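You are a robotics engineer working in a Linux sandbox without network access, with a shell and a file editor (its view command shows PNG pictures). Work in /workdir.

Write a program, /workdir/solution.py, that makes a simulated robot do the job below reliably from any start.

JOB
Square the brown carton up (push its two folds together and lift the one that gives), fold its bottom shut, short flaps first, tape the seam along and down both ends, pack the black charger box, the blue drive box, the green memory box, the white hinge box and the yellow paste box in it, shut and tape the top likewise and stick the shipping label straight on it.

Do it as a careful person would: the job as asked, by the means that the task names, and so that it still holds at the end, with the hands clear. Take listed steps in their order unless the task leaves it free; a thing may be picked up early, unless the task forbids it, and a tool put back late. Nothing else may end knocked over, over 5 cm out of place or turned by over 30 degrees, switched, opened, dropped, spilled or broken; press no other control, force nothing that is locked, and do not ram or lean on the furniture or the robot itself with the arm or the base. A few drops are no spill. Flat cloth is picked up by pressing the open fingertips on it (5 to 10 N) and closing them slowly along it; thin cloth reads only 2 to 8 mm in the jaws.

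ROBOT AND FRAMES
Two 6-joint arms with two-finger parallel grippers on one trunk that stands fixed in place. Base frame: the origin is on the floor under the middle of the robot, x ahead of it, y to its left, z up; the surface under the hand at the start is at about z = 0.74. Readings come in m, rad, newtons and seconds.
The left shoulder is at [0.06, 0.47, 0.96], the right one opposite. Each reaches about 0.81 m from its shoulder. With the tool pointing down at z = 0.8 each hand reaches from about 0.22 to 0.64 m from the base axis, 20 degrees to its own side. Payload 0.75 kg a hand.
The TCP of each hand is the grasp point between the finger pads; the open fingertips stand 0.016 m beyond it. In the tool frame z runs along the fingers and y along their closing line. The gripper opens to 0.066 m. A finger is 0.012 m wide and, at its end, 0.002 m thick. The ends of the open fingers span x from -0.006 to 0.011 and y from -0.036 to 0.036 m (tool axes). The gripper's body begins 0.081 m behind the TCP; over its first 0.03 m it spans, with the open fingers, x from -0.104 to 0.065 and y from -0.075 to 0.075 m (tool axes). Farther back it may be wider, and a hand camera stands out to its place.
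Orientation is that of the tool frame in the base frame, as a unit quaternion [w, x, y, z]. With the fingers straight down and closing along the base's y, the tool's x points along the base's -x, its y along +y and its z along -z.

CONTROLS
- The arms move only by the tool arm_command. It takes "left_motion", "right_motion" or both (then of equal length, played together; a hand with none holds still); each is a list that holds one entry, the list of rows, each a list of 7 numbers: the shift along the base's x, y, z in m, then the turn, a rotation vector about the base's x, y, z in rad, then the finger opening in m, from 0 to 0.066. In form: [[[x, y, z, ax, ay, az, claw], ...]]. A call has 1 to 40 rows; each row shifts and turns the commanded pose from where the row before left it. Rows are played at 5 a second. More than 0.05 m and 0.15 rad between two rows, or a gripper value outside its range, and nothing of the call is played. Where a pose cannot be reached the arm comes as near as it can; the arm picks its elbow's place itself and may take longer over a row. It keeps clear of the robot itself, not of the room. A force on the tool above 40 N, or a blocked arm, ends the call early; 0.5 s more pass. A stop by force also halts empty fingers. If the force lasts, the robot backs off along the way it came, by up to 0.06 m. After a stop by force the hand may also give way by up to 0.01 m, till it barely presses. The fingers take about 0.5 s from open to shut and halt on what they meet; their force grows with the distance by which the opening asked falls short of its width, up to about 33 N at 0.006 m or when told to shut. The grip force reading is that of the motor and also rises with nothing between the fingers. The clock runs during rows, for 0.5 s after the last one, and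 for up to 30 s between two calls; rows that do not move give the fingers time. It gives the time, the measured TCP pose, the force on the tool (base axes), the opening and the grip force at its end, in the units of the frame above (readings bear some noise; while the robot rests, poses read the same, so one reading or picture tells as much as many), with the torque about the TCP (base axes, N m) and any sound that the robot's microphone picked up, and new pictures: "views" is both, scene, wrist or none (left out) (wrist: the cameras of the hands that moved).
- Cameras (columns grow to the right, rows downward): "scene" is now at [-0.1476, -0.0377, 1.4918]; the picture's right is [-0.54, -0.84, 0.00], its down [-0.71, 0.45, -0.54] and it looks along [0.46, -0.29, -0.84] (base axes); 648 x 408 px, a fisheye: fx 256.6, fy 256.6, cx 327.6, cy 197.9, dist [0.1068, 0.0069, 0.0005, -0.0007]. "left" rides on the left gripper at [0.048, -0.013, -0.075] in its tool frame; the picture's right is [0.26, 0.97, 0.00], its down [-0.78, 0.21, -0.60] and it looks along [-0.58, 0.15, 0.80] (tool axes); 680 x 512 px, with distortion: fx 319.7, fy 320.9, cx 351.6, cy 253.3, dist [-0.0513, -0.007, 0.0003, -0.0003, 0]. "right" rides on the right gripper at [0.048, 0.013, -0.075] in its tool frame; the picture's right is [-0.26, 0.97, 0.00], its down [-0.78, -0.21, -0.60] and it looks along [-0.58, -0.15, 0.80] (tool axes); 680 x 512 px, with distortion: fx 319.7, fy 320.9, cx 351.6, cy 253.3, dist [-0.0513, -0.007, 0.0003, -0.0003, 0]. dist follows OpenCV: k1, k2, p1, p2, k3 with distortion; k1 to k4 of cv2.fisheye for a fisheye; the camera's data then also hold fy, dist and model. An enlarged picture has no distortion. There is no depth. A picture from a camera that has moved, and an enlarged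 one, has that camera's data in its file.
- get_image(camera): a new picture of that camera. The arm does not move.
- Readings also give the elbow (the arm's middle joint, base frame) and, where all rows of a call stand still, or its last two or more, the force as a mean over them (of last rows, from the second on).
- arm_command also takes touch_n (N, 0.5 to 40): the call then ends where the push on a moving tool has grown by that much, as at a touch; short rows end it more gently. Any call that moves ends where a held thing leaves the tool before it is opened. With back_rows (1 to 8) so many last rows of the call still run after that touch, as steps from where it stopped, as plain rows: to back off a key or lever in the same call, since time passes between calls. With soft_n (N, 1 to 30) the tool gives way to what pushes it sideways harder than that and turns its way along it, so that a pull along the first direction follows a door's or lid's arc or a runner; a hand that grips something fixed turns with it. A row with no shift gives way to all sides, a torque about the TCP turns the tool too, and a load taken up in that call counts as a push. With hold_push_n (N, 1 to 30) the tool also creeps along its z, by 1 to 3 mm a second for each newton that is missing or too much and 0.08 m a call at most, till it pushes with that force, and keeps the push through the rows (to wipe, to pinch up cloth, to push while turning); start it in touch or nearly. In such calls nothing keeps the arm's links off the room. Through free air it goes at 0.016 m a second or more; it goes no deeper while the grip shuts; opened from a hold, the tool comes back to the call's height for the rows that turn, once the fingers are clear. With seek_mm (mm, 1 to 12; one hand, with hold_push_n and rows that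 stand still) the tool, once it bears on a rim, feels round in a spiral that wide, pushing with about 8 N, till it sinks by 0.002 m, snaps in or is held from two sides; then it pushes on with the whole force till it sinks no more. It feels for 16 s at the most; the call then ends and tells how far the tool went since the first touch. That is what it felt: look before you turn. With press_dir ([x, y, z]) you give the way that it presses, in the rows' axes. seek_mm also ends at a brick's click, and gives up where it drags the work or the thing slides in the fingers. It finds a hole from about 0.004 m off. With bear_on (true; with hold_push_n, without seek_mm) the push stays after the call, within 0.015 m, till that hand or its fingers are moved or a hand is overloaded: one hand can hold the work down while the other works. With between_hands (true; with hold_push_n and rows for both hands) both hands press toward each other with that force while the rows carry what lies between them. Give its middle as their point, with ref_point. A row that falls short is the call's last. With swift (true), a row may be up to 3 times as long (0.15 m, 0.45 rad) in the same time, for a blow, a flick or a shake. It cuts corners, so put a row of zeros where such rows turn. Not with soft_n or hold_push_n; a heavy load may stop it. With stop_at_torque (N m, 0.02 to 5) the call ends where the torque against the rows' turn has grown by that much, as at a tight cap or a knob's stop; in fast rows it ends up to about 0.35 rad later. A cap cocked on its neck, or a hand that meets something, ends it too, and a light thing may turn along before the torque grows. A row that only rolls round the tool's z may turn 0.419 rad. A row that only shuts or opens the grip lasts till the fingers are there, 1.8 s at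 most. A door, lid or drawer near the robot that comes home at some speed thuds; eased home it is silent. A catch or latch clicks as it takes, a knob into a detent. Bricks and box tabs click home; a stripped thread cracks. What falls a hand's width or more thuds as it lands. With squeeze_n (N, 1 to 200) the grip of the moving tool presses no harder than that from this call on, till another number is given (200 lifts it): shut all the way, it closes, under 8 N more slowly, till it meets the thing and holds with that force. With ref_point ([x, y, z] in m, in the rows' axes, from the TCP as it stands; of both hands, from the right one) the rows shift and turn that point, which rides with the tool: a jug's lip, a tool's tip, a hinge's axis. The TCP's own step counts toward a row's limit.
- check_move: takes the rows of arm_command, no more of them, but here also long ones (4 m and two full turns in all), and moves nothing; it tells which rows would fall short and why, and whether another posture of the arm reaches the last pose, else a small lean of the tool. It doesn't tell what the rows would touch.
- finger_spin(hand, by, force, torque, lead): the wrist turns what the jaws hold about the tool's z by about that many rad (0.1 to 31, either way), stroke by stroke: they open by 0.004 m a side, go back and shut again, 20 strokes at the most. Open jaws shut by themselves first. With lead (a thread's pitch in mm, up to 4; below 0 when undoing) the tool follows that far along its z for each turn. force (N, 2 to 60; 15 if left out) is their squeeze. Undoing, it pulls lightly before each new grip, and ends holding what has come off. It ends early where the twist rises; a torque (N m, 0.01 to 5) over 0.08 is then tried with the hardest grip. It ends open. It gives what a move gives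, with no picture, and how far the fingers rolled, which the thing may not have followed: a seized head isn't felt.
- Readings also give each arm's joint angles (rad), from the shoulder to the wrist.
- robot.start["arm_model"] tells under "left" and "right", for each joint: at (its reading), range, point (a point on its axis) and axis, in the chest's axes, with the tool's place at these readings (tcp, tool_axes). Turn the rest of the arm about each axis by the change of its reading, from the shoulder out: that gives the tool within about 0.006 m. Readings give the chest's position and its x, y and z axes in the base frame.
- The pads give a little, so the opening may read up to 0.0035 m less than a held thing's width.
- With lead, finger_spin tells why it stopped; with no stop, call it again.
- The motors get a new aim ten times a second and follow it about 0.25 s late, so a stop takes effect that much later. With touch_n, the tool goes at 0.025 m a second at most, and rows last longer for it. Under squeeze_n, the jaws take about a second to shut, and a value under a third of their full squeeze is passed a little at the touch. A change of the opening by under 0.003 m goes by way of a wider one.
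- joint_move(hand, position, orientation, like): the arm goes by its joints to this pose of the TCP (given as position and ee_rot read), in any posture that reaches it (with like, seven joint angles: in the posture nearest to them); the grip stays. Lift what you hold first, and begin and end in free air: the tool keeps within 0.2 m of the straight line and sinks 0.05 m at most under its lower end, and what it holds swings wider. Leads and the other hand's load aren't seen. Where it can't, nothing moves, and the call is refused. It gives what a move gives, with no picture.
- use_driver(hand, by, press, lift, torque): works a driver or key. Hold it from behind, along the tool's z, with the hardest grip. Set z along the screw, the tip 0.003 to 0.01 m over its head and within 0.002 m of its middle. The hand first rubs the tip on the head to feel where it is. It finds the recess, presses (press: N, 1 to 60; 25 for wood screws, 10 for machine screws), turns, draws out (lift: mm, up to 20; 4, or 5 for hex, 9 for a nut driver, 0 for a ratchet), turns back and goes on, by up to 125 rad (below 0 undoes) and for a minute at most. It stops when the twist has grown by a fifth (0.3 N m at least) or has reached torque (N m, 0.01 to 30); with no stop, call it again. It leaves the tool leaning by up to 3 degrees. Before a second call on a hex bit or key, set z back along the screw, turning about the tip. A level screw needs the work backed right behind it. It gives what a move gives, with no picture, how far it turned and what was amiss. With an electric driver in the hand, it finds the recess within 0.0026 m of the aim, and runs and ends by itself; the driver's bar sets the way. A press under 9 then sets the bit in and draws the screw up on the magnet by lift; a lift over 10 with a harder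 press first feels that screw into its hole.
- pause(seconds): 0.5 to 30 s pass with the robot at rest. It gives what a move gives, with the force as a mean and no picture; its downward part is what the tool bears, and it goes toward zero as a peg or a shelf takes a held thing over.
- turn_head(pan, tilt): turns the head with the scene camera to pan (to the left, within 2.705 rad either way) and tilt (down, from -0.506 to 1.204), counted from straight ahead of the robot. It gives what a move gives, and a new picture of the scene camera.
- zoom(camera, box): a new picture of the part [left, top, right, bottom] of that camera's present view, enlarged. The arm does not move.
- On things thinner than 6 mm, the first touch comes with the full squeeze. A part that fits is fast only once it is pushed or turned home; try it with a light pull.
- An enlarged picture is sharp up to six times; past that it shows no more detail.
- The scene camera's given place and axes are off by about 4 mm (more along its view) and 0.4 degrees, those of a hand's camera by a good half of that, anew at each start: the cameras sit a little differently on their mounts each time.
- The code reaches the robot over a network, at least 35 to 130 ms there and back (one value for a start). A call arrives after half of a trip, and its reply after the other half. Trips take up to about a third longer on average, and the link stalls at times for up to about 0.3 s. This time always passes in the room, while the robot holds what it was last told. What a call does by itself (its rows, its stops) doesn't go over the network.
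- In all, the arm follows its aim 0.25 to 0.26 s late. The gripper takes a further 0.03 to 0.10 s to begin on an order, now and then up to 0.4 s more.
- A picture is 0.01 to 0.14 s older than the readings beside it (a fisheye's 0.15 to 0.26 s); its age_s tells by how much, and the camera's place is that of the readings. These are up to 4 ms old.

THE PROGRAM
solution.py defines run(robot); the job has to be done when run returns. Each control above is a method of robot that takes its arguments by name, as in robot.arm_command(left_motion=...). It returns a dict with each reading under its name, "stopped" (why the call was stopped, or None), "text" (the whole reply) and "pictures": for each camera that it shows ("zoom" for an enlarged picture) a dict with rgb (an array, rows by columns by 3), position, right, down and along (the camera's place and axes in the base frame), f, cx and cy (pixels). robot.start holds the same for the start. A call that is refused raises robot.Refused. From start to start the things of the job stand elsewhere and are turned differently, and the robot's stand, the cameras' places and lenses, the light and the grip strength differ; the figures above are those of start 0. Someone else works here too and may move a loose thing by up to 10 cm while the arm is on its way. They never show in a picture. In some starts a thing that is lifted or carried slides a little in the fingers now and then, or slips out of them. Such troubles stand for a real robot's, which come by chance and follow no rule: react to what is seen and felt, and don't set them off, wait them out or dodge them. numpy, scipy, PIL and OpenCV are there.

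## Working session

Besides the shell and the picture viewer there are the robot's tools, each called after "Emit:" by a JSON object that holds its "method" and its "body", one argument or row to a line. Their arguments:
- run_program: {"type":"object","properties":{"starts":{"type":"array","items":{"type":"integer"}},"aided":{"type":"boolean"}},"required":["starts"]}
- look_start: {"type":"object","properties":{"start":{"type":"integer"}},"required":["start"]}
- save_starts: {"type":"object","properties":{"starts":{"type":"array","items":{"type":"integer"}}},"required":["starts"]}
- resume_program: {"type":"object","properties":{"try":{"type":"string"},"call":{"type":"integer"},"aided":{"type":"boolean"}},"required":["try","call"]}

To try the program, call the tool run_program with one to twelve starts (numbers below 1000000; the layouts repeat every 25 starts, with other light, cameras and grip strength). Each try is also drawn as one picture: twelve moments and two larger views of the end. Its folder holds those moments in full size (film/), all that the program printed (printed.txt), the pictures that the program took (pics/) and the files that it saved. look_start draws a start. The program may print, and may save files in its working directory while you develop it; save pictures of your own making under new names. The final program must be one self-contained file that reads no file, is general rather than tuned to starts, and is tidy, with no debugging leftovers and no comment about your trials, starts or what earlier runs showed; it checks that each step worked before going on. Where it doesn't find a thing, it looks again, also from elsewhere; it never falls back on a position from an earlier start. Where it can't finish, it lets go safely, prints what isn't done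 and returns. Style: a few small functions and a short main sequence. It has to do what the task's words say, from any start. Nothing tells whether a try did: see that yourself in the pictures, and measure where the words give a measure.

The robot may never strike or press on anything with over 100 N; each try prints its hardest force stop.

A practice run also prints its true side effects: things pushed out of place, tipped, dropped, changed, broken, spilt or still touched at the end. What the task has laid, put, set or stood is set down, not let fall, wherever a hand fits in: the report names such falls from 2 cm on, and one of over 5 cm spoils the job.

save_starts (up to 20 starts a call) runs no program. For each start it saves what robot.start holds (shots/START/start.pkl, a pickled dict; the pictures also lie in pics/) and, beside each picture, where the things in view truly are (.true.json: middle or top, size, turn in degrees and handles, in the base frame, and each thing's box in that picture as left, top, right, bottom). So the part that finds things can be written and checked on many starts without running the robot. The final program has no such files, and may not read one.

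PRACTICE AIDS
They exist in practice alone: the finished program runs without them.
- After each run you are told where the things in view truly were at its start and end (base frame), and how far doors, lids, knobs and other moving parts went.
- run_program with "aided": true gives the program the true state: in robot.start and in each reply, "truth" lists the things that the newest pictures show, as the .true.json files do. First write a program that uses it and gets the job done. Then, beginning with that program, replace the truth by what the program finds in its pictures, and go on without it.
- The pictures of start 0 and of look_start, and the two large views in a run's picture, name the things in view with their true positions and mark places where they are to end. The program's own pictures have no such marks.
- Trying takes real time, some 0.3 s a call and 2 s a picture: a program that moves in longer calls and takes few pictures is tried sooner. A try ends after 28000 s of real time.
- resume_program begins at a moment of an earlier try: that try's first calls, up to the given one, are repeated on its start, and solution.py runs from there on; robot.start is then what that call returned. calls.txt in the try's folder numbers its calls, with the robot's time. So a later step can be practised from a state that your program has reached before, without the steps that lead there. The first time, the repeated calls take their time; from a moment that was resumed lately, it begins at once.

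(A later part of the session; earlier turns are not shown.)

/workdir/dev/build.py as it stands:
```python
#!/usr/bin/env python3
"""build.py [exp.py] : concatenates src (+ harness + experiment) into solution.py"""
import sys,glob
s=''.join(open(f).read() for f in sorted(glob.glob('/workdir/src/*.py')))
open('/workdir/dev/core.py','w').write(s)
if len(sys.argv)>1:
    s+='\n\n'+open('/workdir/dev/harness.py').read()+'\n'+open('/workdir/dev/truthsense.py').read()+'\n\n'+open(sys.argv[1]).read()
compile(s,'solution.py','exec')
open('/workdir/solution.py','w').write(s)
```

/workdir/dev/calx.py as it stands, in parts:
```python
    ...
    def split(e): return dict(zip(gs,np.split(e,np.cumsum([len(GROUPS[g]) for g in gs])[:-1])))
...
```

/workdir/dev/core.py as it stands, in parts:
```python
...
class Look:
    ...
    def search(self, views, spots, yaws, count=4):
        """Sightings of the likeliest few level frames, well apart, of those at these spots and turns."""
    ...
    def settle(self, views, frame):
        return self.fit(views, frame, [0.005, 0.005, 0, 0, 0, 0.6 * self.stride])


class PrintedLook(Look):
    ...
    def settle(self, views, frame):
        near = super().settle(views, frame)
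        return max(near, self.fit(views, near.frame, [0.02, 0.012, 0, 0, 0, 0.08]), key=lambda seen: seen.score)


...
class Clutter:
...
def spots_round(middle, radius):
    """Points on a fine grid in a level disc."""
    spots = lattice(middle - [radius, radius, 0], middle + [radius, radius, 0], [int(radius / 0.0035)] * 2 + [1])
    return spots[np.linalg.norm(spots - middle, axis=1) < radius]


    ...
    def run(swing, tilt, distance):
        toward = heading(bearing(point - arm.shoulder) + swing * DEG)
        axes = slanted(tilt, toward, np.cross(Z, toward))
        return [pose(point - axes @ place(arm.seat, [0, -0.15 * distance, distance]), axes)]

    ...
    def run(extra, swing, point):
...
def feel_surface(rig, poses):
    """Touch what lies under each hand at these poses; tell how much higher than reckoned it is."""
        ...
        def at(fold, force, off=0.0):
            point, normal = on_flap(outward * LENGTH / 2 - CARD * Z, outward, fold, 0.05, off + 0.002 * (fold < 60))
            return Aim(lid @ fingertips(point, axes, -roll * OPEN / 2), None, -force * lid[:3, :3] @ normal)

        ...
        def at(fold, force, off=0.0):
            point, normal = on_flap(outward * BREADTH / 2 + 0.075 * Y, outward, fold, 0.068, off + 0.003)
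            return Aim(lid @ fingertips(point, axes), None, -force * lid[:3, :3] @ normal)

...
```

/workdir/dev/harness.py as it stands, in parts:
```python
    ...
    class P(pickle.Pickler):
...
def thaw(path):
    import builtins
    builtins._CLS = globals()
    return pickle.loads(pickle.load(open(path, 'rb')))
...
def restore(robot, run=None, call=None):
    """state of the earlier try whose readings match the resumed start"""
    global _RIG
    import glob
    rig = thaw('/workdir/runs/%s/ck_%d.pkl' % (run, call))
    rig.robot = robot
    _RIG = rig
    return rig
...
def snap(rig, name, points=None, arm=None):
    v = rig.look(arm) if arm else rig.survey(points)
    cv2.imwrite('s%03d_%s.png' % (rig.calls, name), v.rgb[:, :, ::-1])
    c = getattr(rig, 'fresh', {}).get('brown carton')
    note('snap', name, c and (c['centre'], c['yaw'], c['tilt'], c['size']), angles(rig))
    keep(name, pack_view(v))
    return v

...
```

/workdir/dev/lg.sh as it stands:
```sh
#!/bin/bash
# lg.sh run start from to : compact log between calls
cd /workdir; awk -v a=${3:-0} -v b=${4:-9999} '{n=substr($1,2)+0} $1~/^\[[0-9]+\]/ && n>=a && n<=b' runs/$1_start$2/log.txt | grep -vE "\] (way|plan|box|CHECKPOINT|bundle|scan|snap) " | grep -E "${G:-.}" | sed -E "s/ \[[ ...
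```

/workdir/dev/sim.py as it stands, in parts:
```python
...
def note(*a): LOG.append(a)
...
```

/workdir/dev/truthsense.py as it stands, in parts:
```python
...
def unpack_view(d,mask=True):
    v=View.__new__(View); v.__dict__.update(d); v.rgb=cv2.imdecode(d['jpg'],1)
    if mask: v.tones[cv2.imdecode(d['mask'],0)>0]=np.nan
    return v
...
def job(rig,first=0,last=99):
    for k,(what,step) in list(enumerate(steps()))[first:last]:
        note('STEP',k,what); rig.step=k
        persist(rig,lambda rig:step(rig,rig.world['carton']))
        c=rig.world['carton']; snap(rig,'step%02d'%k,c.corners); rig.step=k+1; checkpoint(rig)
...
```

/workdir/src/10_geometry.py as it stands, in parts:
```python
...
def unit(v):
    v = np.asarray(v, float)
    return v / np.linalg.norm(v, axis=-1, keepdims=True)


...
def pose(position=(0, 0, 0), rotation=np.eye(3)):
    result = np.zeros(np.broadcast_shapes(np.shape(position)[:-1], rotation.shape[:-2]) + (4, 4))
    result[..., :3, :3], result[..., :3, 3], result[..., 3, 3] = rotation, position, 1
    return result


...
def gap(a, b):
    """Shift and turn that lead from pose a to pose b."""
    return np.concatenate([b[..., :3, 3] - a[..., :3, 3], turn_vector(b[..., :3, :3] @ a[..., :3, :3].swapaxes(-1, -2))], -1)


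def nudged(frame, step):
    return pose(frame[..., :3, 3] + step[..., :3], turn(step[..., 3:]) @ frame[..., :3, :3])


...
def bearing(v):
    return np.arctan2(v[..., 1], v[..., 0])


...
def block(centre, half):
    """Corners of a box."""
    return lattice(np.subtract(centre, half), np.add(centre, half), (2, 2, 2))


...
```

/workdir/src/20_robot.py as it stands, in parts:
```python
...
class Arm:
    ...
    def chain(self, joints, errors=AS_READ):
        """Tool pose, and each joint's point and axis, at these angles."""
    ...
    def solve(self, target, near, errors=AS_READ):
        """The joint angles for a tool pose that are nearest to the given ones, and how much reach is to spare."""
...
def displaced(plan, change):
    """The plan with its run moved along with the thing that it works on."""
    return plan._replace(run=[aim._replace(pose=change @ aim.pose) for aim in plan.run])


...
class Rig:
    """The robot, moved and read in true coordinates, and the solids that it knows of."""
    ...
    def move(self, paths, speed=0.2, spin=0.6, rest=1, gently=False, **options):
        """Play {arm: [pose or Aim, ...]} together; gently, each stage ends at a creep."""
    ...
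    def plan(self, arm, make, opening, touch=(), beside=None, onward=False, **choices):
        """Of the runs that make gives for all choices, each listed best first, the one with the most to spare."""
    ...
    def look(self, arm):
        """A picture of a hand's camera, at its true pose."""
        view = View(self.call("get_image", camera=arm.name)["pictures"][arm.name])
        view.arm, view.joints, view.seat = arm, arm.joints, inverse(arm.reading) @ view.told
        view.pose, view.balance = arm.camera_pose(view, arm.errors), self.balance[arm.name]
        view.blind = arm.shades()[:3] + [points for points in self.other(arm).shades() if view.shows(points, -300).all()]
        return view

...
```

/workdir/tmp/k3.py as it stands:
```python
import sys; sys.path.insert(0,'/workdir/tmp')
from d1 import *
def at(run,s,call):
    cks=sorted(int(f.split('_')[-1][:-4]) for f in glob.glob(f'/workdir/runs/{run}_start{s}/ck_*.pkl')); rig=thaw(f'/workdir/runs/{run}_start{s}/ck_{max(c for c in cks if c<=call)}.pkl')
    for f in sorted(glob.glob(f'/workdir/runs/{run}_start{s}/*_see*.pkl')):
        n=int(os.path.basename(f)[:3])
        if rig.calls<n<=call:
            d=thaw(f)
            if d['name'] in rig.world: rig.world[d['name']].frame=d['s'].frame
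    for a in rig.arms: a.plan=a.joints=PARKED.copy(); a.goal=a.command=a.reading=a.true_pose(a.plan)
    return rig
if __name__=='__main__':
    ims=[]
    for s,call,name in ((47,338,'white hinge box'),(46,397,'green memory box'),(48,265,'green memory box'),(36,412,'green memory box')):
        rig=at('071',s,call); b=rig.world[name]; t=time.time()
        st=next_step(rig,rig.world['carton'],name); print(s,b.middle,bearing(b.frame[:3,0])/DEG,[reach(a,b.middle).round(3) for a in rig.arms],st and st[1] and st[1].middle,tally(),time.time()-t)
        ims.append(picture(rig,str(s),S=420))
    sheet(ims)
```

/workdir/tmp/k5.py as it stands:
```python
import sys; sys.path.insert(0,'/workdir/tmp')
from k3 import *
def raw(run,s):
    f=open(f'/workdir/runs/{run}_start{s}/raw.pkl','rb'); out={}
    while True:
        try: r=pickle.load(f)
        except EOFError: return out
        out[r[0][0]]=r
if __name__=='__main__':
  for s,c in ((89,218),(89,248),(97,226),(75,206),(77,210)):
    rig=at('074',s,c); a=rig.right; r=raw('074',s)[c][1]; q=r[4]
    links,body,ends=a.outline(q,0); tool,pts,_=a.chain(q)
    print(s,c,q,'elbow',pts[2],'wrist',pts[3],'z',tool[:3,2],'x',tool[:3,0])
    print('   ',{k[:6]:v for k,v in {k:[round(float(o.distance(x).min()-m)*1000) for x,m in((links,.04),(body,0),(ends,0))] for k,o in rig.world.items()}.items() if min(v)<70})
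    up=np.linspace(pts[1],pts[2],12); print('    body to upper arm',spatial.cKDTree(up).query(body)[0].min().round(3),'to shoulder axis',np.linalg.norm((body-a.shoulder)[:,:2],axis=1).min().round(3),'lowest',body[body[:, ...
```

```bash
cd /workdir && ls runs/074_start75/ck_* && grep -E "^(187|188|189|190|191|192|193|194|195|261) " runs/074_start75/calls.txt runs/074_start79/calls.txt; grep -n "STEP 5" runs/074_start75/log.txt
cat > dev/e.py <<'E'
class Done(BaseException): pass
def main(robot):
    t=robot.start['t']
    if t<560:
        import glob
        c=max(c for c in (int(f.split('_')[-1][:-4]) for f in glob.glob('/workdir/runs/074_start75/ck_*.pkl')) if c<200)
        rig=restore(robot,'074_start75',c); _play=Rig.play
        def play(self,plans,part,**o):
            if part!=np.s_[4:-4]: return _play(self,plans,part,**o)
            _play(self,plans,np.s_[4:-5],**o)
            for s in (.3,.5,.6,.7,.8,.9,1,1.1,1.2):
                try: self.move({p.arm:[p.run[-5]._replace(pose=nudged(p.run[-6].pose,s*gap(p.run[-6].pose,p.run[-5].pose)))] for p in plans},speed=.04,rest=2)
                finally:
                    note('q',rig.right.joints); snap(rig,'low',block([.28,-.42,.85],[.14,.14,.08]))
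            raise Done
        Rig.play=play
        try: job(rig,5,6)
        except Done: pass
    else:
        rig=restore(robot,'074_start79',261)
        def drag_(rig,plans):
            lifts = feel_surface(rig, {plan.arm: plan.run[1].pose for plan in plans}); p=displaced(plans[0],pose((lifts[0]-.001)*Z)); b=rig.world['green memory box']
            def shot(): snap(rig,'dh',block(b.middle,[.09,.09,.04])); snap(rig,'dw',arm=p.arm); note('green',rig.fresh.get('green memory box'))
            shot(); rig.play([p],np.s_[2:3],speed=.07); shot()
            rig.move({p.arm:[p.run[3]._replace(pose=nudged(p.run[2].pose,.3*gap(p.run[2].pose,p.run[3].pose)))]},speed=.07); shot()
            rig.play([p],np.s_[3:4],speed=.07); shot(); raise Done
        globals()['drag']=drag_
        try: job(rig,9,10)
        except Done: pass
E
python3 dev/build.py dev/e.py
```

```text
runs/074_start75/ck_102.pkl
runs/074_start75/ck_117.pkl
runs/074_start75/ck_194.pkl
runs/074_start75/ck_222.pkl
runs/074_start75/ck_254.pkl
runs/074_start75/ck_280.pkl
runs/074_start75/ck_287.pkl
runs/074_start75/ck_313.pkl
runs/074_start75/ck_323.pkl
runs/074_start75/ck_343.pkl
runs/074_start75/ck_360.pkl
runs/074_start75/ck_377.pkl
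runs/074_start75/ck_402.pkl
runs/074_start75/ck_416.pkl
runs/074_start75/ck_42.pkl
runs/074_start75/ck_432.pkl
runs/074_start75/ck_506.pkl
runs/074_start75/ck_62.pkl
runs/074_start75/ck_86.pkl
runs/074_start75/calls.txt:187 436.8 s zoom
runs/074_start75/calls.txt:188 441.4 s arm_command
runs/074_start75/calls.txt:189 441.5 s get_image
runs/074_start75/calls.txt:190 446.1 s arm_command
runs/074_start75/calls.txt:191 452.7 s arm_command
runs/074_start75/calls.txt:192 452.8 s get_image
runs/074_start75/calls.txt:193 459.3 s arm_command
runs/074_start75/calls.txt:194 459.4 s zoom
runs/074_start75/calls.txt:195 459.6 s zoom
runs/074_start75/calls.txt:261 632.0 s arm_command
runs/074_start79/calls.txt:187 444.1 s zoom
runs/074_start79/calls.txt:188 445.9 s zoom
runs/074_start79/calls.txt:189 450.4 s arm_command
runs/074_start79/calls.txt:190 450.5 s get_image
runs/074_start79/calls.txt:191 455.0 s arm_command
runs/074_start79/calls.txt:192 460.7 s arm_command
runs/074_start79/calls.txt:193 460.8 s get_image
runs/074_start79/calls.txt:194 466.5 s arm_command
runs/074_start79/calls.txt:195 466.6 s zoom
runs/074_start79/calls.txt:261 611.8 s zoom
323:[194] STEP 5 lay it down
```

Emit:
{"method": "resume_program", "body": {
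  "try": "074_start75",
  "call": 194,
  "aided": true
}}

```text
start 75: the program ran to its end; ended at 551 s after 41 calls; force stops 1, the hardest at 45 N; side effects: none; picture: runs/075_start75/film.png
truly, at the start (base frame, m): brown carton middle [0.421, -0.201, 0.742], turned -77.0 degrees; black charger box middle [0.345, 0.061, 0.758], turned -62.0 degrees; brown carton inside top [0.377, -0.211, 0.833], turned -77.0 degrees; blue drive box middle [0.441, 0.104, 0.751], turned -88.0 degrees; green memory box middle [0.604, -0.156, 0.749], turned -75.0 degrees; white hinge box middle [0.648, -0.276, 0.754], turned -93.0 degrees; yellow paste box middle [0.691, -0.394, 0.751], turned 58.0 degrees; shipping label middle [0.535, 0.064, 0.815], turned -105.0 degrees; brown carton back bottom flap middle [0.366, -0.398, 0.752], turned to 0.0 degrees (shut 90.0, open 0.0); label feeder middle [0.557, 0.058, 0.777], turned -105.0 degrees; brown carton back wall middle [0.46, -0.377, 0.752], turned to 178.0 degrees (shut 90.0, open 0.0); lithium cell middle [0.396, 0.243, 0.755], turned 90.0 degrees; brown carton left wall middle [0.414, -0.172, 0.749], turned to 2.0 degrees (shut 90.0, open 0.0); lithium cell middle [0.434, 0.243, 0.755], turned -90.0 degrees; brown carton left bottom flap middle [0.324, -0.192, 0.749], turned to 0.0 degrees (shut 90.0, open 0.0); lithium cell middle [0.472, 0.243, 0.755], turned -90.0 degrees
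truly, at the end (base frame, m): brown carton middle [0.402, -0.2, 0.925], turned -83.0 degrees; black charger box middle [0.345, 0.061, 0.758], turned -62.0 degrees; blue drive box middle [0.441, 0.104, 0.751], turned -88.0 degrees; green memory box middle [0.611, -0.139, 0.749], turned -68.0 degrees; white hinge box middle [0.648, -0.276, 0.754], turned -93.0 degrees; yellow paste box middle [0.691, -0.394, 0.751], turned 58.0 degrees; shipping label middle [0.535, 0.064, 0.815], turned -105.0 degrees; brown carton right top flap middle [0.325, -0.335, 0.834], turned to 0.5 degrees (shut 90.0, open 0.0); brown carton right wall middle [0.417, -0.324, 0.833], turned to 87.9 degrees (shut 90.0, open 0.0); brown carton front top flap middle [0.307, -0.211, 0.924], turned to 1.5 degrees (shut 90.0, open 0.0); grey pack shell middle [0.368, 0.54, 0.746], turned -90.0 degrees; brown carton front bottom flap middle [0.453, -0.194, 0.88], turned to 90.1 degrees (shut 90.0, open 0.0); lithium cell middle [0.396, 0.327, 0.755], turned -90.0 degrees; lithium cell middle [0.434, 0.327, 0.755], turned -90.0 degrees; red tape gun middle [0.518, -0.6, 0.769], turned 17.0 degrees; lithium cell middle [0.472, 0.327, 0.755], turned 90.0 degrees
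truly, parts that move: brown carton back bottom flap turns from 90 (shut) to 0 (open) degrees: 0 at the start, 0 to 90.3 on the way, 90.2 at the end; brown carton back wall turns from 90 (shut) to 0 (open) degrees: 178 at the start, 45 to 178 on the way, 92.1 at the end; brown carton left wall turns from 90 (shut) to 0 (open) degrees: 2 at the start, 2 to 135 on the way, 87.9 at the end; brown carton left bottom flap turns from 90 (shut) to 0 (open) degrees: 0 at the start, 0 to 149.8 on the way, 89.9 at the end; brown carton front bottom flap turns from 90 (shut) to 0 (open) degrees: 0 at the start, 0 to 90.3 on the way, 90.1 at the end; brown carton left top flap turns from 90 (shut) to 0 (open) degrees: 0 at the start, 0 to 0 on the way, -0 at the end; brown carton front top flap turns from 90 (shut) to 0 (open) degrees: 0 at the start, -1.6 to 3.9 on the way, 1.5 at the end; brown carton back top flap turns from 90 (shut) to 0 (open) degrees: 0 at the start, -1.2 to 2.2 on the way, 1 at the end
END
```

Emit:
{"method": "resume_program", "body": {
  "try": "074_start79",
  "call": 261,
  "aided": true
}}

```text
start 79: the program ran to its end; ended at 629 s after 18 calls; force stops 0; side effects: none; picture: runs/076_start79/film.png
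truly, at the start (base frame, m): black charger box middle [0.329, 0.086, 0.758], turned -89.0 degrees; brown carton inside top [0.39, -0.251, 0.833], turned -94.0 degrees; blue drive box middle [0.348, -0.047, 0.751], turned 125.0 degrees; green memory box middle [0.568, -0.056, 0.749], turned -172.0 degrees; white hinge box middle [0.694, -0.165, 0.754], turned 72.0 degrees; yellow paste box middle [0.707, -0.368, 0.751], turned 107.0 degrees; shipping label middle [0.582, 0.071, 0.815], turned -98.0 degrees; grey pack shell middle [0.368, 0.49, 0.746], turned -90.0 degrees; brown carton left bottom flap middle [0.344, -0.218, 0.749], turned to 0.0 degrees (shut 90.0, open 0.0); brown carton front bottom flap middle [0.338, -0.248, 0.742], turned to 0.0 degrees (shut 90.0, open 0.0); brown carton left wall middle [0.436, -0.224, 0.749], turned to 2.0 degrees (shut 90.0, open 0.0); brown carton back bottom flap middle [0.327, -0.427, 0.752], turned to 0.0 degrees (shut 90.0, open 0.0); brown carton back wall middle [0.423, -0.433, 0.752], turned to 178.0 degrees (shut 90.0, open 0.0); brown carton left top flap middle [0.529, -0.229, 0.749], turned to 0.0 degrees (shut 90.0, open 0.0); lithium cell middle [0.395, 0.277, 0.755], turned -90.0 degrees; lithium cell middle [0.433, 0.277, 0.755], turned -90.0 degrees
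truly, at the end (base frame, m): brown carton middle [0.441, -0.313, 0.792], turned -92.0 degrees; black charger box middle [0.329, 0.086, 0.758], turned -89.0 degrees; brown carton inside top [0.349, -0.31, 0.748], turned -92.0 degrees; blue drive box middle [0.362, -0.401, 0.758], turned -173.0 degrees; green memory box middle [0.568, -0.056, 0.749], turned -172.0 degrees; white hinge box middle [0.694, -0.165, 0.754], turned 72.0 degrees; yellow paste box middle [0.707, -0.368, 0.751], turned 107.0 degrees; shipping label middle [0.582, 0.071, 0.815], turned -98.0 degrees; brown carton left wall middle [0.353, -0.191, 0.792], turned to 87.9 degrees (shut 90.0, open 0.0); brown carton left bottom flap middle [0.353, -0.237, 0.746], turned to 89.9 degrees (shut 90.0, open 0.0); brown carton left top flap middle [0.353, -0.191, 0.885], turned to -0.0 degrees (shut 90.0, open 0.0); brown carton front bottom flap middle [0.396, -0.311, 0.742], turned to 90.1 degrees (shut 90.0, open 0.0); label feeder middle [0.605, 0.068, 0.777], turned -98.0 degrees; brown carton front top flap middle [0.441, -0.313, 0.889], turned to 0.6 degrees (shut 90.0, open 0.0); brown carton right top flap middle [0.345, -0.434, 0.885], turned to 0.0 degrees (shut 90.0, open 0.0); brown carton back bottom flap middle [0.303, -0.314, 0.742], turned to 90.1 degrees (shut 90.0, open 0.0)
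truly, parts that move: brown carton left bottom flap turns from 90 (shut) to 0 (open) degrees: 0 at the start, 0 to 149 on the way, 89.9 at the end; brown carton front bottom flap turns from 90 (shut) to 0 (open) degrees: 0 at the start, 0 to 90.4 on the way, 90.1 at the end; brown carton left wall turns from 90 (shut) to 0 (open) degrees: 2 at the start, 2 to 135 on the way, 87.9 at the end; brown carton back bottom flap turns from 90 (shut) to 0 (open) degrees: 0 at the start, 0 to 90.4 on the way, 90.1 at the end; brown carton back wall turns from 90 (shut) to 0 (open) degrees: 178 at the start, 45 to 178 on the way, 92.1 at the end; brown carton left top flap turns from 90 (shut) to 0 (open) degrees: 0 at the start, 0 to 0 on the way, -0 at the end; brown carton front top flap turns from 90 (shut) to 0 (open) degrees: 0 at the start, -1 to 0.8 on the way, 0.6 at the end; brown carton back top flap turns from 90 (shut) to 0 (open) degrees: 0 at the start, -0.2 to 1.7 on the way, 0.1 at the end
END
```

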